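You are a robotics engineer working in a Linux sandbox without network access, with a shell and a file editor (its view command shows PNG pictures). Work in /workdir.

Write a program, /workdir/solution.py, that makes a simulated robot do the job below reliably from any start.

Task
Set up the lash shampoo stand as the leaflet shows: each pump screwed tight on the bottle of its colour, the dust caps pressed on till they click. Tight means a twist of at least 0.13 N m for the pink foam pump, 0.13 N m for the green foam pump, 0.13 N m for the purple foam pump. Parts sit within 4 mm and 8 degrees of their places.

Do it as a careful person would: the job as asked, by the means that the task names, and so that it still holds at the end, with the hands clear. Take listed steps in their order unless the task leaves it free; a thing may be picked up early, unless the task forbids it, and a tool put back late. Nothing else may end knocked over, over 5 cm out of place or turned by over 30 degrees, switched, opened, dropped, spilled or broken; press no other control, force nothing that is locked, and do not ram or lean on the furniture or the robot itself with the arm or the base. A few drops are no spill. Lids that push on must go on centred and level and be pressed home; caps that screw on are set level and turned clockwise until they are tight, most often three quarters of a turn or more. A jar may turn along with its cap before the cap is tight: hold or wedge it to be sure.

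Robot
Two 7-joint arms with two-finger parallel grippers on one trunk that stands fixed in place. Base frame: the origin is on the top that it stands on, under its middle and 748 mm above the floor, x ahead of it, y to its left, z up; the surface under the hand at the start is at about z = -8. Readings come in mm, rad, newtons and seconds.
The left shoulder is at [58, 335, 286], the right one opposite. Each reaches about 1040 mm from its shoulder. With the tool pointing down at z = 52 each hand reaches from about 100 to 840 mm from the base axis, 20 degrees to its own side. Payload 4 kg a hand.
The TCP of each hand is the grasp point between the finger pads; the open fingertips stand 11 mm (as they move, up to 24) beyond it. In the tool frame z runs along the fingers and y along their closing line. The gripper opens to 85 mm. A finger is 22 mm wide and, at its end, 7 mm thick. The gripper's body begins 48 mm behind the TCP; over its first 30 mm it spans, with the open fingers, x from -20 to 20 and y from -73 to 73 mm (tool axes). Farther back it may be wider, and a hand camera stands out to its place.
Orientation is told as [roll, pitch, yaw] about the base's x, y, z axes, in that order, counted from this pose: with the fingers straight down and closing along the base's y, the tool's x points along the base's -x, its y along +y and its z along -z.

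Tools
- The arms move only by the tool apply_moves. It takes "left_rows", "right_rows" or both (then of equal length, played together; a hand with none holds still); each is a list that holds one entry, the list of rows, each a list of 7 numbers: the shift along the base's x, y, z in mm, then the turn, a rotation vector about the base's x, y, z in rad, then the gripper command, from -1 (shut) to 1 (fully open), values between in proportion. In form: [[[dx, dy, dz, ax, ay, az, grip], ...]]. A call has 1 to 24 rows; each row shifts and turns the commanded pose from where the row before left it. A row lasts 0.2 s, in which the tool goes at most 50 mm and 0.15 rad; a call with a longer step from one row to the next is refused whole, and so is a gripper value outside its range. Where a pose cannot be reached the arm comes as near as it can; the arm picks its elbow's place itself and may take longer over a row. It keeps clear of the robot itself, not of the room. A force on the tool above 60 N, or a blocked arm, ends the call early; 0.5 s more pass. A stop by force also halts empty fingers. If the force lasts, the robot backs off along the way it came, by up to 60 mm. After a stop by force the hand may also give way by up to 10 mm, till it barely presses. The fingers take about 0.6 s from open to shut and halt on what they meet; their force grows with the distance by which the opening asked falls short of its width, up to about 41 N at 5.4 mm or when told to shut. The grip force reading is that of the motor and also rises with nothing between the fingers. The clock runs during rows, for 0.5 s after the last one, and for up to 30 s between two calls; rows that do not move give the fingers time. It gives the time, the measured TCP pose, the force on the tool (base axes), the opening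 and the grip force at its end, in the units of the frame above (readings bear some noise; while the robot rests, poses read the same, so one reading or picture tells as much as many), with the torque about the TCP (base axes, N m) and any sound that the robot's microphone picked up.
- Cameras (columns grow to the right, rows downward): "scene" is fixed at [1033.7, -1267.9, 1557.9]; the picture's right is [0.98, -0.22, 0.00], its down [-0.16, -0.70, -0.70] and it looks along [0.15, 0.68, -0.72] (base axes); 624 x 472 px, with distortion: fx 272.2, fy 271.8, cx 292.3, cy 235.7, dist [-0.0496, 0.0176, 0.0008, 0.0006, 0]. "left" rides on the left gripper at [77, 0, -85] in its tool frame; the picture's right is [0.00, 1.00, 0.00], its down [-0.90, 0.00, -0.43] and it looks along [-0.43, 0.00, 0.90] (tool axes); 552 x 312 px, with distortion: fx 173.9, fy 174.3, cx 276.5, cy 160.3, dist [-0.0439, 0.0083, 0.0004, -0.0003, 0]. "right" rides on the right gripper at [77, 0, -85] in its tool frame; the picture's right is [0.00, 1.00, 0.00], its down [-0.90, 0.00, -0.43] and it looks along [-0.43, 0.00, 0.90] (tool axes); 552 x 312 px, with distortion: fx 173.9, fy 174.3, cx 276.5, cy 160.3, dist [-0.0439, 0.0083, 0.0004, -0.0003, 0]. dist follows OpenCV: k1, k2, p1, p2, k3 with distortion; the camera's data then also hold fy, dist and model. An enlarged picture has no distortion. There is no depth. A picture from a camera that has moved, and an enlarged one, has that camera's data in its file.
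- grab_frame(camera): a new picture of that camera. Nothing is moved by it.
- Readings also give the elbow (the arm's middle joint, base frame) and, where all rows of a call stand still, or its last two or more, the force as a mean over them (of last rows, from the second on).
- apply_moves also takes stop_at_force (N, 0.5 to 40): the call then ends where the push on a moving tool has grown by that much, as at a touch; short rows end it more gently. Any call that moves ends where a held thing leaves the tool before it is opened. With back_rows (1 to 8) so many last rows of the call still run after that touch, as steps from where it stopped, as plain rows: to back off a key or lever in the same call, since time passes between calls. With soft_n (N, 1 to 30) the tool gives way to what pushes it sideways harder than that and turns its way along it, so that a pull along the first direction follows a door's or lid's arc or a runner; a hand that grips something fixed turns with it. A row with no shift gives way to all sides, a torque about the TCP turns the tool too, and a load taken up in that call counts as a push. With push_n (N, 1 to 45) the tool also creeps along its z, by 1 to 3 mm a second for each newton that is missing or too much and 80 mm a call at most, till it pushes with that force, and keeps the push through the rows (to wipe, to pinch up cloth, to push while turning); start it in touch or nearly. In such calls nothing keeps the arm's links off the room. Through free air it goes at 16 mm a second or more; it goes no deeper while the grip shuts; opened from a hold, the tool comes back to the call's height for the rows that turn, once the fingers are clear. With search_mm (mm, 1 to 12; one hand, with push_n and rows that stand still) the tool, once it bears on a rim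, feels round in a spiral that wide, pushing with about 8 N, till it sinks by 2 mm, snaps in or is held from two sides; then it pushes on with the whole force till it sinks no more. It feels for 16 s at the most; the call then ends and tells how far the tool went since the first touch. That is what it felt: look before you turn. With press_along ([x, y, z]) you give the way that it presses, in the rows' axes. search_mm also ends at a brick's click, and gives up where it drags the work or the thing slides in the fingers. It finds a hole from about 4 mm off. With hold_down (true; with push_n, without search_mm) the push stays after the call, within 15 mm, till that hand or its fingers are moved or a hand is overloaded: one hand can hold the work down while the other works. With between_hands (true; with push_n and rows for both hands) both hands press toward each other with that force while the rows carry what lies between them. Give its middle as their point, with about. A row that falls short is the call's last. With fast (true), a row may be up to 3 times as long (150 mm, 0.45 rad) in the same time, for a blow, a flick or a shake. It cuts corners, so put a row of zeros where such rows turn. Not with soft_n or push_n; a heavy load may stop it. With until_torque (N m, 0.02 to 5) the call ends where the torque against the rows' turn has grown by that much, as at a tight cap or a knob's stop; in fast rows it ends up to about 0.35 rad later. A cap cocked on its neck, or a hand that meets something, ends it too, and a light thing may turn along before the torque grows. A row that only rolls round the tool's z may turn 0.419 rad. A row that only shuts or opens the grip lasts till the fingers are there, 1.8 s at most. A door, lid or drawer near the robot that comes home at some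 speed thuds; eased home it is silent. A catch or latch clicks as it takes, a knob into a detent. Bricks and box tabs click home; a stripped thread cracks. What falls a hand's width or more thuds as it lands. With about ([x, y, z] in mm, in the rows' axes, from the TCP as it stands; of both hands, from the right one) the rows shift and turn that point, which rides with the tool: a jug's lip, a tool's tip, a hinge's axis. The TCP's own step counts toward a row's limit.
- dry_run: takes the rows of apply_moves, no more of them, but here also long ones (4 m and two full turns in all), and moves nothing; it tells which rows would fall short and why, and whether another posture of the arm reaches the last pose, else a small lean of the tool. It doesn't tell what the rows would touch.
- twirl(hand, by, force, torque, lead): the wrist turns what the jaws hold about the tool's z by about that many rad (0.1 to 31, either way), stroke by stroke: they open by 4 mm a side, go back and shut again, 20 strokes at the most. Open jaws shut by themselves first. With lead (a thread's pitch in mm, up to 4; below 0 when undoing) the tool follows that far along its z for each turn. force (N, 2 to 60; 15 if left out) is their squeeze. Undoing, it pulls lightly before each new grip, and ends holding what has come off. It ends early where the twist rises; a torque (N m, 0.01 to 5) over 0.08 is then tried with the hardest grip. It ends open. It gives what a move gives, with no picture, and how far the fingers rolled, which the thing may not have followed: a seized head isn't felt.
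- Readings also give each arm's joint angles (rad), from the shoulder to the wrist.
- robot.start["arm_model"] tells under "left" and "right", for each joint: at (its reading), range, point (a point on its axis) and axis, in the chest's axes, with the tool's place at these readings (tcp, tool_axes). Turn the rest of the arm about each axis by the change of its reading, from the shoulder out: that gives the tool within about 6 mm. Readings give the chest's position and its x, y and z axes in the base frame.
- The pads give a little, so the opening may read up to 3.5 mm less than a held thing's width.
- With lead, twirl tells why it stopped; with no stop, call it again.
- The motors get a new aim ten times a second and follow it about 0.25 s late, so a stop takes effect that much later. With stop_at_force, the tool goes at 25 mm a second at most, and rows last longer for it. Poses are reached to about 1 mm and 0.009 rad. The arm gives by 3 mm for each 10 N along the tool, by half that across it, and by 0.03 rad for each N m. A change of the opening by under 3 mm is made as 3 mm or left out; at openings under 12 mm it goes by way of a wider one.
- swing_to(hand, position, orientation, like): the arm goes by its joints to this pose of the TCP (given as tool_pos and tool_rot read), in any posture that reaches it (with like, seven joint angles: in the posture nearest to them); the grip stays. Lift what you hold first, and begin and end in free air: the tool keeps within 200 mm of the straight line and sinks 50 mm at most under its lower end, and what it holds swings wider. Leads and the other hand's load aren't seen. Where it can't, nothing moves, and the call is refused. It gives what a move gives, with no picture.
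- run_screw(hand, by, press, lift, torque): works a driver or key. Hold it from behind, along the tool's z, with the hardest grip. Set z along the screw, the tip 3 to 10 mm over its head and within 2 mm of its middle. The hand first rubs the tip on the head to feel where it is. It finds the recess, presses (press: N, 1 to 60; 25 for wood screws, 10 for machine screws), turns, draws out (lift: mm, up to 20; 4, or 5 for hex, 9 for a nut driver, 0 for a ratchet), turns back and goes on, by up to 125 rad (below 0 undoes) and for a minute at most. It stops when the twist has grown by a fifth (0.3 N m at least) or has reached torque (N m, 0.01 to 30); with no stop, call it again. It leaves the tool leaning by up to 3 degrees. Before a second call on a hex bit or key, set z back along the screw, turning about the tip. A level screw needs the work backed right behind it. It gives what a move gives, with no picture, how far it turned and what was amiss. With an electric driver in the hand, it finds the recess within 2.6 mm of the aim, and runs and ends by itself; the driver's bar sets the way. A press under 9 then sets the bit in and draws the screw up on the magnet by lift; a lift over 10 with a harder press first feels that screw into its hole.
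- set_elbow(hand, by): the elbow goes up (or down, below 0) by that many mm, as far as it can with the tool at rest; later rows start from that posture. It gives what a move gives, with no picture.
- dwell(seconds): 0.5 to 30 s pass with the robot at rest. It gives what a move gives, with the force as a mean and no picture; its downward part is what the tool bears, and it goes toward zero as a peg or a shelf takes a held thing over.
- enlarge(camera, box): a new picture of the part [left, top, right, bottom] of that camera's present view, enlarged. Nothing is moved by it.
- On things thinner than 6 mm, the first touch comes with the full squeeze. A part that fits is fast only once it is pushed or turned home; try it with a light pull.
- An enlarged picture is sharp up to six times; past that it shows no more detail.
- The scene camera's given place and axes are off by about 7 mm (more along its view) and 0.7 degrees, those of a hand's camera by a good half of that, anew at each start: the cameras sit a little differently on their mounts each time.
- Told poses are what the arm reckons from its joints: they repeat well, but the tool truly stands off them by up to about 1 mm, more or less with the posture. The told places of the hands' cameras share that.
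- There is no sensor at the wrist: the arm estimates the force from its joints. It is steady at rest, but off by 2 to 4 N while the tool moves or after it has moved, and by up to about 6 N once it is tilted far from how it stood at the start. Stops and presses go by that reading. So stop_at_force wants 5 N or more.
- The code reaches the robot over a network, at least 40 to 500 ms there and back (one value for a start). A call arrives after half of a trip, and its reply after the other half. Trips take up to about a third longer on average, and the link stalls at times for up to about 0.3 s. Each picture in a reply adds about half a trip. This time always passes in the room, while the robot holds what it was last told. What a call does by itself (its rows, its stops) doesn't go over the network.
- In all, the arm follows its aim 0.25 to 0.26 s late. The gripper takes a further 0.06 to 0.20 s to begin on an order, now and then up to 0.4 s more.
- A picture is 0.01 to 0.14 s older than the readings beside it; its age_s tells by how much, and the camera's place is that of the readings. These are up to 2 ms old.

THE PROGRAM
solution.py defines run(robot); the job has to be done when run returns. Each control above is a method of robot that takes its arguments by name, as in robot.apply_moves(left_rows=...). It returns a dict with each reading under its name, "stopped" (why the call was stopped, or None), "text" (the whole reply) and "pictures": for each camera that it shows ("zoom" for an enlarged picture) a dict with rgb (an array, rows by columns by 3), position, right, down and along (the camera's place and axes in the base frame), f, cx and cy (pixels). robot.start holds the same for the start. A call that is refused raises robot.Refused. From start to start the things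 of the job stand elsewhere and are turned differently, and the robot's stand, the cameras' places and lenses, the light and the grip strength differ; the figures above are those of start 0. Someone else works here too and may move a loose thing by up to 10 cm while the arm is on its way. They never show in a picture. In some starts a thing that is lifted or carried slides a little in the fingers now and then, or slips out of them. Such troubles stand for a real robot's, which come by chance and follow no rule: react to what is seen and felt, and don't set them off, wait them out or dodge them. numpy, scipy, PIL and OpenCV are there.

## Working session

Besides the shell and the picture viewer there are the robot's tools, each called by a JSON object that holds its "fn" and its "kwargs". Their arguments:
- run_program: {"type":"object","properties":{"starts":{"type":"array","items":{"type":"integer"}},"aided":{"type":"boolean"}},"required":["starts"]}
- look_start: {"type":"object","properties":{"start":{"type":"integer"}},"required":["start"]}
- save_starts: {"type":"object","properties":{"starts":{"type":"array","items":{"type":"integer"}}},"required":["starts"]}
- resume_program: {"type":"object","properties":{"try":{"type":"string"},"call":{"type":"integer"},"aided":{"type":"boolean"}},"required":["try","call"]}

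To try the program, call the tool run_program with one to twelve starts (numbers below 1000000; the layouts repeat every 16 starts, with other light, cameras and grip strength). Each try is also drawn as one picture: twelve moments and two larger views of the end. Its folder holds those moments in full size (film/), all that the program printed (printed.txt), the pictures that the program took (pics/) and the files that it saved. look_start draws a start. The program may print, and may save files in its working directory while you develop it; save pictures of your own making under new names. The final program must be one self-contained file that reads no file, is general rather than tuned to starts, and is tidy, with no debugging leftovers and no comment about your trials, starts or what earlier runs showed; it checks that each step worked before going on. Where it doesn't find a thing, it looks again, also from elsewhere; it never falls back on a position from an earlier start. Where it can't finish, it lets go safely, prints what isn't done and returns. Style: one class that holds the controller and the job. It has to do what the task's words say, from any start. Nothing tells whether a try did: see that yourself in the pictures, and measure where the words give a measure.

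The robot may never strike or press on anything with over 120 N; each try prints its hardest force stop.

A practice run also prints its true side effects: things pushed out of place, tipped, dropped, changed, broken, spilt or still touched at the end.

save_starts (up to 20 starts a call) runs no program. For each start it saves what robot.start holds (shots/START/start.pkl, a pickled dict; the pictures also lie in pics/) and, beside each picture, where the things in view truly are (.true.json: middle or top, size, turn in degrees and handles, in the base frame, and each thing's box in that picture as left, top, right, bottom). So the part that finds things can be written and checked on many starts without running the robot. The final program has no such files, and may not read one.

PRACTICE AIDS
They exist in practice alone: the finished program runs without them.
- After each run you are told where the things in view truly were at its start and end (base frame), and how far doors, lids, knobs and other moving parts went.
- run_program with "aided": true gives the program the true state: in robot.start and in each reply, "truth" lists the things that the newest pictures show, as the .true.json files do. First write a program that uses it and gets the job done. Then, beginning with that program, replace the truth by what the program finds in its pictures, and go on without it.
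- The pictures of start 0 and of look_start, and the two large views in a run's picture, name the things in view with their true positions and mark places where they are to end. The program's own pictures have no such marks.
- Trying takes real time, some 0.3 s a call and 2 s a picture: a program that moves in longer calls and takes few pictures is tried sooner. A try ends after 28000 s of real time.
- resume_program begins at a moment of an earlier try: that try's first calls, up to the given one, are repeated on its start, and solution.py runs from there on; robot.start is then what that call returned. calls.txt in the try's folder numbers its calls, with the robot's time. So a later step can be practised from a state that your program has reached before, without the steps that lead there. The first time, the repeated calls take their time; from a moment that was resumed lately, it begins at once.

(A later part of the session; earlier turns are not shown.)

{"fn": "run_program", "kwargs": {"starts": [151,152,153,154,155,156,157,158,159,160,161,162], "aided": true}}

```text
start 151: the program ran to its end; ended at 1753 s after 1018 calls; force stops 0; side effects: none; picture: runs/046_start151/film.png
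truly, at the start (base frame, mm): foamer stand middle [606.0, 344.0, 12.0], turned -165.0 degrees; pink foamer bottle middle [627.0, 55.0, 50.0], turned 38.0 degrees; green foamer bottle middle [606.0, -57.0, 50.0], turned -9.0 degrees; purple foamer bottle middle [525.0, 112.0, 50.0], turned -58.0 degrees; cleansing brush middle [574.0, 5.0, 51.0], turned 87.0 degrees; cleansing brush middle [578.0, 85.0, 51.0], turned 87.0 degrees; pink foam pump middle [411.0, 664.0, 29.0], turned -38.0 degrees; clear dust cap middle [591.0, 564.0, 19.0], turned 57.0 degrees; green foam pump middle [531.0, 626.0, 21.0], turned 37.0 degrees; clear dust cap middle [647.0, 639.0, 19.0], turned 75.0 degrees; purple foam pump middle [538.0, 412.0, 22.0], turned 141.0 degrees; clear dust cap middle [585.0, 645.0, 19.0], turned 4.0 degrees; lash shampoo stand leaflet middle [292.0, 184.0, 129.0], turned 100.0 degrees; pump tray middle [561.0, 624.0, 37.0], turned 98.0 degrees
truly, at the end (base frame, mm): foamer stand middle [606.0, 344.0, 12.0], turned -165.0 degrees; pink foamer bottle middle [676.0, 350.0, 52.0], turned 41.0 degrees; green foamer bottle middle [610.0, 332.0, 52.0], turned 51.0 degrees; purple foamer bottle middle [545.0, 314.0, 52.0], turned -30.0 degrees; cleansing brush middle [632.0, 380.0, 53.0], turned 41.0 degrees; cleansing brush middle [567.0, 363.0, 53.0], turned 116.0 degrees; pink foam pump middle [676.0, 350.0, 74.0], turned 82.0 degrees; clear dust cap middle [610.0, 332.0, 119.0], turned 47.0 degrees; green foam pump middle [610.0, 332.0, 74.0], turned -102.0 degrees; clear dust cap middle [545.0, 314.0, 119.0], turned 70.0 degrees; purple foam pump middle [545.0, 314.0, 74.0], turned 152.0 degrees; clear dust cap middle [676.0, 350.0, 119.0], turned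 -44.0 degrees; pump tray middle [561.0, 624.0, 37.0], turned 98.0 degrees; lash shampoo stand leaflet middle [292.0, 184.0, 129.0], turned 100.0 degrees
truly, parts that move: blonde brow powder case lid turns from 0 (shut) to 105 (open) degrees: -0 at the start, -0 to -0 on the way, -0 at the end; rose blush compact lid turns from 0 (shut) to 105 (open) degrees: -0 at the start, -0 to -0 on the way, -0 at the end; nude eye palette lid turns from 0 (shut) to 105 (open) degrees: 99.1 at the start, 99.1 to 99.1 on the way, 99.1 at the end
The stand is set up. setbacks 0 MB 474

start 152: the program ran to its end; ended at 1665 s after 1131 calls; force stops 0; side effects: none; picture: runs/046_start152/film.png
truly, at the start (base frame, mm): foamer stand middle [434.0, 20.0, 8.0], turned 105.0 degrees; pink foamer bottle middle [305.0, -201.0, 45.0], turned 36.0 degrees; green foamer bottle middle [142.0, -154.0, 45.0], turned 24.0 degrees; purple foamer bottle middle [289.0, -328.0, 45.0], turned 51.0 degrees; pink foam pump middle [606.0, 304.0, 23.0], turned -57.0 degrees; clear dust cap middle [624.0, 125.0, 15.0], turned 61.0 degrees; green foam pump middle [665.0, 250.0, 16.0], turned -3.0 degrees; clear dust cap middle [622.0, 24.0, 9.0], turned 139.0 degrees; purple foam pump middle [783.0, 145.0, 23.0], turned 173.0 degrees; clear dust cap middle [736.0, 171.0, 15.0], turned -17.0 degrees; lash shampoo stand leaflet middle [261.0, 206.0, 124.0], turned 44.0 degrees; pump tray middle [663.0, 226.0, 33.0], turned 50.0 degrees; bottle tray middle [245.0, -207.0, 7.0], turned 51.0 degrees
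truly, at the end (base frame, mm): foamer stand middle [434.0, 21.0, 8.0], turned 105.0 degrees; pink foamer bottle middle [440.0, -48.0, 47.0], turned 63.0 degrees; green foamer bottle middle [421.0, 19.0, 47.0], turned 19.0 degrees; purple foamer bottle middle [405.0, 83.0, 47.0], turned 106.0 degrees; cleansing brush middle [452.0, 61.0, 49.0], turned 52.0 degrees; cleansing brush middle [470.0, -5.0, 49.0], turned 51.0 degrees; pink foam pump middle [440.0, -48.0, 69.0], turned 76.0 degrees; clear dust cap middle [405.0, 83.0, 114.0], turned 64.0 degrees; green foam pump middle [421.0, 19.0, 69.0], turned -33.0 degrees; clear dust cap middle [440.0, -48.0, 114.0], turned 113.0 degrees; purple foam pump middle [405.0, 83.0, 69.0], turned -85.0 degrees; clear dust cap middle [421.0, 19.0, 114.0], turned -30.0 degrees; pink staff t-shirt middle [324.0, 651.0, 40.0], its own corners (two of the hem, then the upper outer ends) [[398.0, 592.0, 0.0], [303.0, 645.0, -2.0], [472.0, 689.0, 8.0], [333.0, 560.0, -2.0]], the middle of its top edge [267.0, 751.0, 1.0], 12% lying open; linen tub middle [334.0, 673.0, 34.0], turned 46.0 degrees; lash shampoo stand leaflet middle [261.0, 206.0, 124.0], turned 44.0 degrees
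truly, parts that move: blonde brow powder case lid turns from 0 (shut) to 105 (open) degrees: -0 at the start, -0 to -0 on the way, -0 at the end; rose blush compact lid turns from 0 (shut) to 105 (open) degrees: 13.5 at the start, 13.5 to 13.5 on the way, 13.5 at the end; nude eye palette lid turns from 0 (shut) to 105 (open) degrees: 95.5 at the start, 95.5 to 95.5 on the way, 95.5 at the end
The stand is set up. setbacks 0 MB 502

start 153: the program ran to its end; ended at 2010 s after 1111 calls; force stops 0; side effects: none; picture: runs/046_start153/film.png
truly, at the start (base frame, mm): foamer stand middle [492.0, 14.0, 10.0], turned 141.0 degrees; pink foamer bottle middle [318.0, -132.0, 47.0], turned 17.0 degrees; green foamer bottle middle [212.0, -183.0, 47.0], turned -58.0 degrees; purple foamer bottle middle [435.0, -265.0, 47.0], turned 25.0 degrees; cleansing brush middle [238.0, -242.0, 49.0], turned 56.0 degrees; cleansing brush middle [284.0, -176.0, 49.0], turned 56.0 degrees; pink foam pump middle [735.0, 319.0, 18.0], turned 165.0 degrees; clear dust cap middle [709.0, 104.0, 17.0], turned 52.0 degrees; green foam pump middle [649.0, 217.0, 18.0], turned 134.0 degrees; clear dust cap middle [765.0, 184.0, 17.0], turned -136.0 degrees; purple foam pump middle [530.0, 230.0, 18.0], turned 25.0 degrees; clear dust cap middle [765.0, 255.0, 17.0], turned 55.0 degrees; lash shampoo stand leaflet middle [244.0, 154.0, 126.0], turned 54.0 degrees; bottle tray middle [310.0, -243.0, 9.0], turned 56.0 degrees; pump tray middle [678.0, 253.0, 35.0], turned 52.0 degrees
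truly, at the end (base frame, mm): foamer stand middle [493.0, 15.0, 10.0], turned 141.0 degrees; pink foamer bottle middle [539.0, -37.0, 49.0], turned 52.0 degrees; green foamer bottle middle [486.0, 4.0, 49.0], turned -39.0 degrees; purple foamer bottle middle [433.0, 48.0, 49.0], turned 94.0 degrees; cleansing brush middle [484.0, 57.0, 51.0], turned 82.0 degrees; cleansing brush middle [537.0, 15.0, 51.0], turned 81.0 degrees; pink foam pump middle [539.0, -37.0, 71.0], turned -100.0 degrees; clear dust cap middle [433.0, 48.0, 116.0], turned 39.0 degrees; green foam pump middle [486.0, 4.0, 71.0], turned -156.0 degrees; clear dust cap middle [486.0, 4.0, 116.0], turned 159.0 degrees; purple foam pump middle [433.0, 48.0, 71.0], turned -52.0 degrees; clear dust cap middle [539.0, -37.0, 116.0], turned -28.0 degrees; pink staff t-shirt middle [317.0, 636.0, 42.0], its own corners (two of the hem, then the upper outer ends) [[395.0, 584.0, 2.0], [297.0, 628.0, 0.0], [460.0, 687.0, 10.0], [334.0, 546.0, 0.0]], the middle of its top edge [250.0, 730.0, 3.0], 12% lying open; linen tub middle [324.0, 659.0, 36.0], turned 52.0 degrees
truly, parts that move: blonde brow powder case lid turns from 0 (shut) to 105 (open) degrees: -0 at the start, -0 to -0 on the way, -0 at the end; rose blush compact lid turns from 0 (shut) to 105 (open) degrees: -0 at the start, -0 to -0 on the way, -0 at the end; nude eye palette lid turns from 0 (shut) to 105 (open) degrees: 105 at the start, 105 to 105 on the way, 105 at the end
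The stand is set up. setbacks 2 MB 466

start 154: the program ran to its end; ended at 1470 s after 1033 calls; force stops 0; side effects: none; picture: runs/046_start154/film.png
truly, at the start (base frame, mm): foamer stand middle [502.0, -58.0, 15.0], turned 26.0 degrees; pink foamer bottle middle [322.0, -404.0, 52.0], turned -12.0 degrees; green foamer bottle middle [342.0, -182.0, 52.0], turned 20.0 degrees; purple foamer bottle middle [419.0, -324.0, 52.0], turned 59.0 degrees; cleansing brush middle [255.0, -287.0, 54.0], turned 46.0 degrees; cleansing brush middle [310.0, -229.0, 54.0], turned 46.0 degrees; pink foam pump middle [701.0, 342.0, 30.0], turned -156.0 degrees; clear dust cap middle [807.0, 126.0, 22.0], turned -67.0 degrees; green foam pump middle [687.0, 139.0, 23.0], turned 101.0 degrees; clear dust cap middle [713.0, -31.0, 16.0], turned -124.0 degrees; purple foam pump middle [777.0, 228.0, 21.0], turned 161.0 degrees; clear dust cap middle [774.0, 57.0, 22.0], turned 6.0 degrees; lash shampoo stand leaflet middle [291.0, 135.0, 131.0], turned 45.0 degrees; bottle tray middle [326.0, -299.0, 14.0], turned 46.0 degrees; pump tray middle [714.0, 165.0, 40.0], turned 48.0 degrees
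truly, at the end (base frame, mm): foamer stand middle [503.0, -59.0, 15.0], turned 26.0 degrees; pink foamer bottle middle [437.0, -76.0, 54.0], turned -17.0 degrees; green foamer bottle middle [499.0, -48.0, 54.0], turned 11.0 degrees; purple foamer bottle middle [560.0, -19.0, 54.0], turned 120.0 degrees; cleansing brush middle [485.0, -99.0, 56.0], turned -4.0 degrees; cleansing brush middle [546.0, -69.0, 56.0], turned 52.0 degrees; pink foam pump middle [437.0, -76.0, 76.0], turned -7.0 degrees; clear dust cap middle [560.0, -19.0, 122.0], turned -112.0 degrees; green foam pump middle [499.0, -48.0, 76.0], turned 33.0 degrees; clear dust cap middle [437.0, -76.0, 122.0], turned -65.0 degrees; purple foam pump middle [560.0, -19.0, 76.0], turned -93.0 degrees; clear dust cap middle [499.0, -48.0, 122.0], turned -44.0 degrees; pink staff t-shirt middle [397.0, 582.0, 47.0], its own corners (two of the hem, then the upper outer ends) [[472.0, 524.0, 7.0], [377.0, 575.0, 5.0], [544.0, 622.0, 15.0], [408.0, 491.0, 5.0]], the middle of its top edge [338.0, 680.0, 8.0], 12% lying open; linen tub middle [407.0, 604.0, 41.0], turned 47.0 degrees; bottle tray middle [326.0, -299.0, 14.0], turned 46.0 degrees
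truly, parts that move: rose blush compact lid turns from 0 (shut) to 105 (open) degrees: 6.6 at the start, 6.6 to 6.6 on the way, 6.6 at the end; blonde brow powder case lid turns from 0 (shut) to 105 (open) degrees: -0 at the start, -0 to -0 on the way, -0 at the end; nude eye palette lid turns from 0 (shut) to 105 (open) degrees: 100.2 at the start, 100.2 to 100.2 on the way, 100.2 at the end
The stand is set up. setbacks 0 MB 471

start 155: the program ran to its end; ended at 1467 s after 983 calls; force stops 0; side effects: none; picture: runs/046_start155/film.png
truly, at the start (base frame, mm): foamer stand middle [490.0, -33.0, 9.0], turned -139.0 degrees; pink foamer bottle middle [309.0, -136.0, 46.0], turned 89.0 degrees; green foamer bottle middle [499.0, -262.0, 46.0], turned -132.0 degrees; purple foamer bottle middle [313.0, -342.0, 46.0], turned -25.0 degrees; cleansing brush middle [282.0, -263.0, 48.0], turned 55.0 degrees; cleansing brush middle [328.0, -198.0, 48.0], turned 55.0 degrees; pink foam pump middle [695.0, 371.0, 17.0], turned -48.0 degrees; clear dust cap middle [696.0, 89.0, 16.0], turned -65.0 degrees; green foam pump middle [609.0, 108.0, 11.0], turned -86.0 degrees; clear dust cap middle [780.0, 146.0, 16.0], turned -85.0 degrees; purple foam pump middle [697.0, 198.0, 17.0], turned 27.0 degrees; clear dust cap middle [760.0, 239.0, 16.0], turned 65.0 degrees; lash shampoo stand leaflet middle [300.0, 149.0, 125.0], turned 57.0 degrees; bottle tray middle [354.0, -265.0, 8.0], turned 55.0 degrees; pump tray middle [700.0, 204.0, 34.0], turned 51.0 degrees; pink staff t-shirt middle [352.0, 603.0, 41.0], its own corners (two of the hem, then the upper outer ends) [[430.0, 551.0, 1.0], [331.0, 595.0, -1.0], [495.0, 653.0, 10.0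], [368.0, 513.0, -1.0]], the middle of its top edge [286.0, 698.0, 3.0], 12% lying open
truly, at the end (base frame, mm): foamer stand middle [491.0, -34.0, 9.0], turned -140.0 degrees; pink foamer bottle middle [551.0, -1.0, 48.0], turned 68.0 degrees; green foamer bottle middle [498.0, -43.0, 48.0], turned -140.0 degrees; purple foamer bottle middle [446.0, -88.0, 48.0], turned 24.0 degrees; cleansing brush middle [447.0, -34.0, 50.0], turned 54.0 degrees; cleansing brush middle [499.0, 8.0, 50.0], turned -126.0 degrees; pink foam pump middle [551.0, -1.0, 70.0], turned -153.0 degrees; clear dust cap middle [498.0, -43.0, 116.0], turned -95.0 degrees; green foam pump middle [498.0, -43.0, 70.0], turned 105.0 degrees; clear dust cap middle [446.0, -88.0, 116.0], turned -161.0 degrees; purple foam pump middle [446.0, -88.0, 70.0], turned 26.0 degrees; clear dust cap middle [551.0, -1.0, 116.0], turned 14.0 degrees; pink staff t-shirt middle [352.0, 603.0, 41.0], its own corners (two of the hem, then the upper outer ends) [[430.0, 551.0, 1.0], [331.0, 595.0, -1.0], [495.0, 653.0, 10.0], [368.0, 513.0, -1.0]], the middle of its top edge [286.0, 698.0, 3.0], 12% lying open; linen tub middle [359.0, 626.0, 35.0], turned 51.0 degrees; bottle tray middle [354.0, -265.0, 8.0], turned 55.0 degrees
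truly, parts that move: rose blush compact lid turns from 0 (shut) to 105 (open) degrees: -0 at the start, -0 to -0 on the way, -0 at the end; blonde brow powder case lid turns from 0 (shut) to 105 (open) degrees: 13.6 at the start, 13.6 to 13.6 on the way, 13.6 at the end; nude eye palette lid turns from 0 (shut) to 105 (open) degrees: 93.7 at the start, 93.7 to 93.7 on the way, 93.7 at the end
The stand is set up. setbacks 0 MB 573

start 156: the program ran to its end; ended at 3993 s after 2464 calls; force stops 0; side effects: none; picture: runs/046_start156/film.png
truly, at the start (base frame, mm): foamer stand middle [518.0, -36.0, 11.0], turned 103.0 degrees; pink foamer bottle middle [349.0, -198.0, 48.0], turned 159.0 degrees; green foamer bottle middle [291.0, -375.0, 48.0], turned 66.0 degrees; purple foamer bottle middle [366.0, -333.0, 48.0], turned 25.0 degrees; cleansing brush middle [219.0, -244.0, 50.0], turned 45.0 degrees; cleansing brush middle [275.0, -187.0, 50.0], turned 45.0 degrees; pink foam pump middle [687.0, 276.0, 19.0], turned -133.0 degrees; clear dust cap middle [699.0, 71.0, 18.0], turned -175.0 degrees; green foam pump middle [947.0, 376.0, 1.0], turned 166.0 degrees; clear dust cap middle [717.0, 4.0, 18.0], turned 127.0 degrees; purple foam pump middle [743.0, 319.0, 13.0], turned 170.0 degrees; clear dust cap middle [823.0, 149.0, 18.0], turned 4.0 degrees; lash shampoo stand leaflet middle [299.0, 147.0, 127.0], turned 40.0 degrees; bottle tray middle [290.0, -258.0, 10.0], turned 45.0 degrees; pump tray middle [745.0, 137.0, 36.0], turned 38.0 degrees
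truly, at the end (base frame, mm): foamer stand middle [518.0, -37.0, 11.0], turned 103.0 degrees; pink foamer bottle middle [522.0, -106.0, 50.0], turned 166.0 degrees; green foamer bottle middle [507.0, -39.0, 50.0], turned 61.0 degrees; purple foamer bottle middle [491.0, 28.0, 50.0], turned -5.0 degrees; cleansing brush middle [219.0, -244.0, 50.0], turned 45.0 degrees; cleansing brush middle [275.0, -187.0, 50.0], turned 45.0 degrees; pink foam pump middle [522.0, -106.0, 72.0], turned 8.0 degrees; clear dust cap middle [699.0, 71.0, 18.0], turned -175.0 degrees; green foam pump middle [947.0, 376.0, 1.0], turned 166.0 degrees; clear dust cap middle [717.0, 4.0, 18.0], turned 127.0 degrees; purple foam pump middle [491.0, 28.0, 72.0], turned -118.0 degrees; clear dust cap middle [823.0, 149.0, 18.0], turned 4.0 degrees; pink staff t-shirt middle [483.0, 599.0, 43.0], its own corners (two of the hem, then the upper outer ends) [[548.0, 532.0, 3.0], [461.0, 596.0, 1.0], [634.0, 618.0, 12.0], [480.0, 508.0, 1.0]], the middle of its top edge [438.0, 705.0, 5.0], 12% lying open; linen tub middle [495.0, 620.0, 37.0], turned 39.0 degrees; bottle tray middle [290.0, -258.0, 10.0], turned 45.0 degrees
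truly, parts that move: blonde brow powder case lid turns from 0 (shut) to 105 (open) degrees: -0 at the start, -0 to -0 on the way, -0 at the end; nude eye palette lid turns from 0 (shut) to 105 (open) degrees: 94.3 at the start, 94.3 to 94.3 on the way, 94.3 at the end; rose blush compact lid turns from 0 (shut) to 105 (open) degrees: 17.7 at the start, 17.7 to 17.7 on the way, 17.7 at the end
Not done: green pump, brush, brush, cap, cap, cap. setbacks 9 MB 507

start 157: the program ran to its end; ended at 1448 s after 964 calls; force stops 0; side effects: none; picture: runs/046_start157/film.png
truly, at the start (base frame, mm): foamer stand middle [530.0, -30.0, 14.0], turned 167.0 degrees; pink foamer bottle middle [371.0, -184.0, 52.0], turned 35.0 degrees; green foamer bottle middle [230.0, -217.0, 52.0], turned 67.0 degrees; purple foamer bottle middle [288.0, -299.0, 52.0], turned -105.0 degrees; cleansing brush middle [267.0, -244.0, 53.0], turned 54.0 degrees; cleansing brush middle [314.0, -180.0, 53.0], turned 54.0 degrees; pink foam pump middle [691.0, 209.0, 23.0], turned 105.0 degrees; clear dust cap middle [756.0, 122.0, 21.0], turned 22.0 degrees; green foam pump middle [576.0, 313.0, 16.0], turned 60.0 degrees; clear dust cap middle [641.0, 59.0, 15.0], turned -10.0 degrees; purple foam pump middle [805.0, 420.0, 24.0], turned -160.0 degrees; clear dust cap middle [810.0, 190.0, 21.0], turned 153.0 degrees; bottle tray middle [339.0, -248.0, 13.0], turned 54.0 degrees; lash shampoo stand leaflet middle [262.0, 142.0, 131.0], turned 51.0 degrees; pump tray middle [686.0, 217.0, 39.0], turned 51.0 degrees
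truly, at the end (base frame, mm): foamer stand middle [529.0, -32.0, 14.0], turned 168.0 degrees; pink foamer bottle middle [592.0, -58.0, 54.0], turned 26.0 degrees; green foamer bottle middle [528.0, -45.0, 54.0], turned 102.0 degrees; purple foamer bottle middle [460.0, -30.0, 54.0], turned -72.0 degrees; cleansing brush middle [569.0, -12.0, 55.0], turned -167.0 degrees; cleansing brush middle [503.0, 3.0, 55.0], turned -177.0 degrees; pink foam pump middle [592.0, -58.0, 76.0], turned -90.0 degrees; clear dust cap middle [528.0, -45.0, 121.0], turned -22.0 degrees; green foam pump middle [528.0, -45.0, 76.0], turned 51.0 degrees; clear dust cap middle [592.0, -58.0, 121.0], turned 41.0 degrees; purple foam pump middle [460.0, -30.0, 76.0], turned 125.0 degrees; clear dust cap middle [460.0, -30.0, 121.0], turned 88.0 degrees; pink staff t-shirt middle [341.0, 620.0, 47.0], its own corners (two of the hem, then the upper outer ends) [[419.0, 567.0, 7.0], [321.0, 612.0, 5.0], [485.0, 669.0, 15.0], [357.0, 530.0, 4.0]], the middle of its top edge [276.0, 715.0, 8.0], 12% lying open; linen tub middle [349.0, 643.0, 41.0], turned 51.0 degrees
truly, parts that move: blonde brow powder case lid turns from 0 (shut) to 105 (open) degrees: 13.3 at the start, 13.3 to 13.3 on the way, 13.3 at the end; rose blush compact lid turns from 0 (shut) to 105 (open) degrees: -0 at the start, -0 to -0 on the way, -0 at the end; nude eye palette lid turns from 0 (shut) to 105 (open) degrees: 101.6 at the start, 101.6 to 101.6 on the way, 101.6 at the end
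The stand is set up. setbacks 0 MB 544

start 158: the program ran to its end; ended at 1786 s after 1065 calls; force stops 0; side effects: none; picture: runs/046_start158/film.png
truly, at the start (base frame, mm): foamer stand middle [477.0, -63.0, 8.0], turned -48.0 degrees; pink foamer bottle middle [353.0, -209.0, 46.0], turned 54.0 degrees; green foamer bottle middle [272.0, -140.0, 46.0], turned -142.0 degrees; purple foamer bottle middle [198.0, -234.0, 46.0], turned -149.0 degrees; cleansing brush middle [228.0, -273.0, 47.0], turned 54.0 degrees; cleansing brush middle [275.0, -209.0, 47.0], turned 54.0 degrees; pink foam pump middle [610.0, 263.0, 16.0], turned -123.0 degrees; clear dust cap middle [641.0, 68.0, 9.0], turned 86.0 degrees; green foam pump middle [674.0, 355.0, 16.0], turned -5.0 degrees; clear dust cap middle [701.0, 16.0, 9.0], turned 73.0 degrees; purple foam pump middle [791.0, 469.0, 18.0], turned 136.0 degrees; clear dust cap middle [794.0, 213.0, 15.0], turned -72.0 degrees; lash shampoo stand leaflet middle [286.0, 128.0, 125.0], turned 51.0 degrees; bottle tray middle [300.0, -276.0, 7.0], turned 54.0 degrees; pump tray middle [698.0, 210.0, 33.0], turned 50.0 degrees
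truly, at the end (base frame, mm): foamer stand middle [478.0, -63.0, 8.0], turned -48.0 degrees; pink foamer bottle middle [442.0, -5.0, 48.0], turned 89.0 degrees; green foamer bottle middle [488.0, -55.0, 48.0], turned -96.0 degrees; purple foamer bottle middle [533.0, -105.0, 48.0], turned -140.0 degrees; cleansing brush middle [481.0, -106.0, 49.0], turned -122.0 degrees; cleansing brush middle [435.0, -57.0, 49.0], turned -151.0 degrees; pink foam pump middle [442.0, -5.0, 69.0], turned -157.0 degrees; clear dust cap middle [442.0, -5.0, 115.0], turned 55.0 degrees; green foam pump middle [488.0, -55.0, 69.0], turned 91.0 degrees; clear dust cap middle [488.0, -55.0, 115.0], turned 123.0 degrees; purple foam pump middle [533.0, -105.0, 69.0], turned -82.0 degrees; clear dust cap middle [533.0, -105.0, 115.0], turned -126.0 degrees; pink staff t-shirt middle [356.0, 614.0, 41.0], its own corners (two of the hem, then the upper outer ends) [[433.0, 561.0, 0.0], [335.0, 606.0, -1.0], [500.0, 662.0, 9.0], [371.0, 524.0, -2.0]], the middle of its top edge [291.0, 710.0, 2.0], 12% lying open; linen tub middle [364.0, 637.0, 35.0], turned 50.0 degrees; bottle tray middle [300.0, -276.0, 7.0], turned 54.0 degrees
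truly, parts that move: blonde brow powder case lid turns from 0 (shut) to 105 (open) degrees: -0 at the start, -0 to -0 on the way, -0 at the end; rose blush compact lid turns from 0 (shut) to 105 (open) degrees: -0 at the start, -0 to -0 on the way, -0 at the end; nude eye palette lid turns from 0 (shut) to 105 (open) degrees: 97.4 at the start, 97.4 to 97.4 on the way, 97.4 at the end
The stand is set up. setbacks 0 MB 540

start 159: the program ran to its end; ended at 1515 s after 1079 calls; force stops 0; side effects: none; picture: runs/046_start159/film.png
truly, at the start (base frame, mm): foamer stand middle [652.0, 202.0, 7.0], turned 132.0 degrees; pink foamer bottle middle [554.0, -63.0, 44.0], turned 8.0 degrees; green foamer bottle middle [806.0, -116.0, 44.0], turned -40.0 degrees; purple foamer bottle middle [763.0, -25.0, 44.0], turned -26.0 degrees; cleansing brush middle [637.0, -170.0, 46.0], turned 104.0 degrees; cleansing brush middle [618.0, -92.0, 46.0], turned 104.0 degrees; pink foam pump middle [474.0, 532.0, 15.0], turned -59.0 degrees; clear dust cap middle [651.0, 408.0, 14.0], turned 137.0 degrees; green foam pump middle [609.0, 519.0, 15.0], turned -28.0 degrees; clear dust cap middle [726.0, 450.0, 14.0], turned 17.0 degrees; purple foam pump middle [513.0, 386.0, 22.0], turned 53.0 degrees; clear dust cap middle [669.0, 577.0, 14.0], turned 91.0 degrees; pump tray middle [610.0, 503.0, 32.0], turned 91.0 degrees; lash shampoo stand leaflet middle [338.0, 170.0, 124.0], turned 88.0 degrees
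truly, at the end (base frame, mm): foamer stand middle [654.0, 201.0, 7.0], turned 132.0 degrees; pink foamer bottle middle [692.0, 142.0, 46.0], turned 40.0 degrees; green foamer bottle middle [647.0, 193.0, 46.0], turned -71.0 degrees; purple foamer bottle middle [601.0, 244.0, 46.0], turned -3.0 degrees; cleansing brush middle [653.0, 246.0, 48.0], turned 68.0 degrees; cleansing brush middle [698.0, 195.0, 48.0], turned -11.0 degrees; pink foam pump middle [692.0, 142.0, 68.0], turned -1.0 degrees; clear dust cap middle [692.0, 142.0, 114.0], turned 83.0 degrees; green foam pump middle [647.0, 193.0, 68.0], turned -89.0 degrees; clear dust cap middle [601.0, 244.0, 114.0], turned -23.0 degrees; purple foam pump middle [601.0, 244.0, 68.0], turned -40.0 degrees; clear dust cap middle [647.0, 193.0, 114.0], turned 60.0 degrees; pink staff t-shirt middle [75.0, 554.0, 40.0], its own corners (two of the hem, then the upper outer ends) [[168.0, 571.0, -1.0], [66.0, 534.0, -3.0], [143.0, 690.0, 8.0], [150.0, 501.0, -3.0]], the middle of its top edge [-38.0, 576.0, 1.0], 12% lying open; linen tub middle [65.0, 576.0, 33.0], turned 95.0 degrees; pump tray middle [610.0, 503.0, 32.0], turned 91.0 degrees
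truly, parts that move: blonde brow powder case lid turns from 0 (shut) to 105 (open) degrees: -0 at the start, -0 to -0 on the way, -0 at the end; rose blush compact lid turns from 0 (shut) to 105 (open) degrees: -0 at the start, -0 to -0 on the way, -0 at the end; nude eye palette lid turns from 0 (shut) to 105 (open) degrees: 98.4 at the start, 98.4 to 98.4 on the way, 98.4 at the end
The stand is set up. setbacks 0 MB 481

start 160: the program ran to its end; ended at 1675 s after 1061 calls; force stops 0; side effects: none; picture: runs/046_start160/film.png
truly, at the start (base frame, mm): foamer stand middle [460.0, -53.0, 8.0], turned -64.0 degrees; pink foamer bottle middle [366.0, -166.0, 45.0], turned 146.0 degrees; green foamer bottle middle [418.0, -305.0, 45.0], turned 46.0 degrees; purple foamer bottle middle [239.0, -175.0, 45.0], turned -148.0 degrees; cleansing brush middle [252.0, -246.0, 47.0], turned 49.0 degrees; cleansing brush middle [305.0, -186.0, 47.0], turned 49.0 degrees; pink foam pump middle [821.0, 370.0, 17.0], turned 178.0 degrees; clear dust cap middle [645.0, 1.0, 9.0], turned 4.0 degrees; green foam pump middle [562.0, 352.0, 17.0], turned 102.0 degrees; clear dust cap middle [742.0, 120.0, 15.0], turned 68.0 degrees; purple foam pump middle [641.0, 204.0, 16.0], turned -23.0 degrees; clear dust cap middle [781.0, 159.0, 15.0], turned 126.0 degrees; pump tray middle [673.0, 182.0, 33.0], turned 48.0 degrees; lash shampoo stand leaflet middle [253.0, 150.0, 124.0], turned 43.0 degrees; bottle tray middle [324.0, -255.0, 7.0], turned 49.0 degrees
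truly, at the end (base frame, mm): foamer stand middle [458.0, -54.0, 8.0], turned -64.0 degrees; pink foamer bottle middle [440.0, 12.0, 47.0], turned 70.0 degrees; green foamer bottle middle [470.0, -50.0, 47.0], turned 99.0 degrees; purple foamer bottle middle [500.0, -111.0, 47.0], turned -140.0 degrees; cleansing brush middle [419.0, -35.0, 49.0], turned 159.0 degrees; cleansing brush middle [448.0, -97.0, 49.0], turned 144.0 degrees; pink foam pump middle [440.0, 12.0, 69.0], turned 61.0 degrees; clear dust cap middle [440.0, 12.0, 115.0], turned -36.0 degrees; green foam pump middle [470.0, -50.0, 69.0], turned 153.0 degrees; clear dust cap middle [470.0, -50.0, 115.0], turned 15.0 degrees; purple foam pump middle [500.0, -111.0, 69.0], turned 31.0 degrees; clear dust cap middle [500.0, -111.0, 115.0], turned 61.0 degrees; pink staff t-shirt middle [344.0, 597.0, 40.0], its own corners (two of the hem, then the upper outer ends) [[420.0, 541.0, 0.0], [324.0, 590.0, -2.0], [490.0, 640.0, 8.0], [356.0, 507.0, -2.0]], the middle of its top edge [283.0, 695.0, 1.0], 12% lying open; linen tub middle [353.0, 620.0, 34.0], turned 48.0 degrees
truly, parts that move: blonde brow powder case lid turns from 0 (shut) to 105 (open) degrees: -0 at the start, -0 to -0 on the way, -0 at the end; rose blush compact lid turns from 0 (shut) to 105 (open) degrees: -0 at the start, -0 to -0 on the way, -0 at the end; nude eye palette lid turns from 0 (shut) to 105 (open) degrees: 105 at the start, 105 to 105 on the way, 105 at the end
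The stand is set up. setbacks 0 MB 504

start 161: the program ran to its end; ended at 1790 s after 1108 calls; force stops 0; side effects: none; picture: runs/046_start161/film.png
truly, at the start (base frame, mm): foamer stand middle [489.0, -35.0, 11.0], turned 59.0 degrees; pink foamer bottle middle [155.0, -199.0, 48.0], turned 99.0 degrees; green foamer bottle middle [265.0, -316.0, 48.0], turned 75.0 degrees; purple foamer bottle middle [377.0, -270.0, 48.0], turned 168.0 degrees; cleansing brush middle [282.0, -134.0, 50.0], turned 41.0 degrees; pink foam pump middle [783.0, 304.0, 20.0], turned 50.0 degrees; clear dust cap middle [675.0, 140.0, 18.0], turned -30.0 degrees; green foam pump middle [670.0, 252.0, 27.0], turned -155.0 degrees; clear dust cap middle [720.0, 98.0, 18.0], turned 145.0 degrees; purple foam pump middle [607.0, 112.0, 26.0], turned -1.0 degrees; clear dust cap middle [816.0, 165.0, 18.0], turned -150.0 degrees; lash shampoo stand leaflet middle [233.0, 162.0, 128.0], turned 41.0 degrees; bottle tray middle [291.0, -206.0, 10.0], turned 41.0 degrees; pump tray middle [695.0, 199.0, 36.0], turned 43.0 degrees
truly, at the end (base frame, mm): foamer stand middle [490.0, -35.0, 11.0], turned 59.0 degrees; pink foamer bottle middle [443.0, -88.0, 50.0], turned 112.0 degrees; green foamer bottle middle [480.0, -30.0, 50.0], turned 68.0 degrees; purple foamer bottle middle [514.0, 28.0, 50.0], turned -128.0 degrees; cleansing brush middle [531.0, -20.0, 52.0], turned -35.0 degrees; cleansing brush middle [497.0, -79.0, 52.0], turned 35.0 degrees; pink foam pump middle [443.0, -88.0, 72.0], turned -123.0 degrees; clear dust cap middle [443.0, -88.0, 118.0], turned -49.0 degrees; green foam pump middle [480.0, -30.0, 72.0], turned 44.0 degrees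; clear dust cap middle [480.0, -30.0, 118.0], turned 146.0 degrees; purple foam pump middle [514.0, 28.0, 72.0], turned -78.0 degrees; clear dust cap middle [514.0, 28.0, 118.0], turned 156.0 degrees; pink staff t-shirt middle [403.0, 641.0, 44.0], its own corners (two of the hem, then the upper outer ends) [[474.0, 578.0, 3.0], [382.0, 636.0, 1.0], [552.0, 672.0, 12.0], [408.0, 550.0, 1.0]], the middle of its top edge [351.0, 743.0, 5.0], 12% lying open; linen tub middle [414.0, 662.0, 37.0], turned 43.0 degrees
truly, parts that move: blonde brow powder case lid turns from 0 (shut) to 105 (open) degrees: -0 at the start, -0 to -0 on the way, -0 at the end; rose blush compact lid turns from 0 (shut) to 105 (open) degrees: -0 at the start, -0 to -0 on the way, -0 at the end; nude eye palette lid turns from 0 (shut) to 105 (open) degrees: 105 at the start, 105 to 105 on the way, 105 at the end
The stand is set up. setbacks 0 MB 505

start 162: the program ran to its end; ended at 1729 s after 995 calls; force stops 0; side effects: none; picture: runs/046_start162/film.png
truly, at the start (base frame, mm): foamer stand middle [495.0, -71.0, 10.0], turned -39.0 degrees; pink foamer bottle middle [345.0, -245.0, 47.0], turned -162.0 degrees; green foamer bottle middle [206.0, -334.0, 47.0], turned 145.0 degrees; purple foamer bottle middle [428.0, -294.0, 47.0], turned 52.0 degrees; cleansing brush middle [226.0, -291.0, 49.0], turned 45.0 degrees; cleansing brush middle [283.0, -234.0, 49.0], turned 45.0 degrees; pink foam pump middle [708.0, 406.0, 12.0], turned 74.0 degrees; green foam pump middle [605.0, 181.0, 18.0], turned -30.0 degrees; clear dust cap middle [754.0, 49.0, 17.0], turned 45.0 degrees; purple foam pump middle [619.0, 32.0, 18.0], turned 38.0 degrees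; clear dust cap middle [833.0, 55.0, 17.0], turned 142.0 degrees; lash shampoo stand leaflet middle [298.0, 104.0, 126.0], turned 45.0 degrees; bottle tray middle [297.0, -305.0, 9.0], turned 45.0 degrees
truly, at the end (base frame, mm): foamer stand middle [496.0, -71.0, 10.0], turned -39.0 degrees; pink foamer bottle middle [452.0, -18.0, 49.0], turned -176.0 degrees; green foamer bottle middle [504.0, -63.0, 49.0], turned 76.0 degrees; purple foamer bottle middle [557.0, -105.0, 49.0], turned 16.0 degrees; cleansing brush middle [505.0, -114.0, 51.0], turned -130.0 degrees; cleansing brush middle [452.0, -72.0, 51.0], turned -150.0 degrees; pink foam pump middle [452.0, -18.0, 71.0], turned -138.0 degrees; clear dust cap middle [452.0, -18.0, 117.0], turned -31.0 degrees; green foam pump middle [504.0, -63.0, 71.0], turned 39.0 degrees; clear dust cap middle [504.0, -63.0, 117.0], turned -12.0 degrees; purple foam pump middle [557.0, -105.0, 71.0], turned 93.0 degrees; clear dust cap middle [557.0, -105.0, 117.0], turned 73.0 degrees; pink staff t-shirt middle [422.0, 557.0, 42.0], its own corners (two of the hem, then the upper outer ends) [[492.0, 495.0, 2.0], [401.0, 552.0, 0.0], [571.0, 588.0, 10.0], [426.0, 466.0, 0.0]], the middle of its top edge [369.0, 659.0, 3.0], 12% lying open; linen tub middle [433.0, 579.0, 36.0], turned 43.0 degrees; bottle tray middle [297.0, -305.0, 9.0], turned 45.0 degrees
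truly, parts that move: blonde brow powder case lid turns from 0 (shut) to 105 (open) degrees: -0 at the start, -0 to -0 on the way, -0 at the end; rose blush compact lid turns from 0 (shut) to 105 (open) degrees: 17.2 at the start, 17.2 to 17.2 on the way, 17.2 at the end; nude eye palette lid turns from 0 (shut) to 105 (open) degrees: 99.3 at the start, 99.3 to 99.3 on the way, 99.3 at the end
The stand is set up. setbacks 0 MB 536
```

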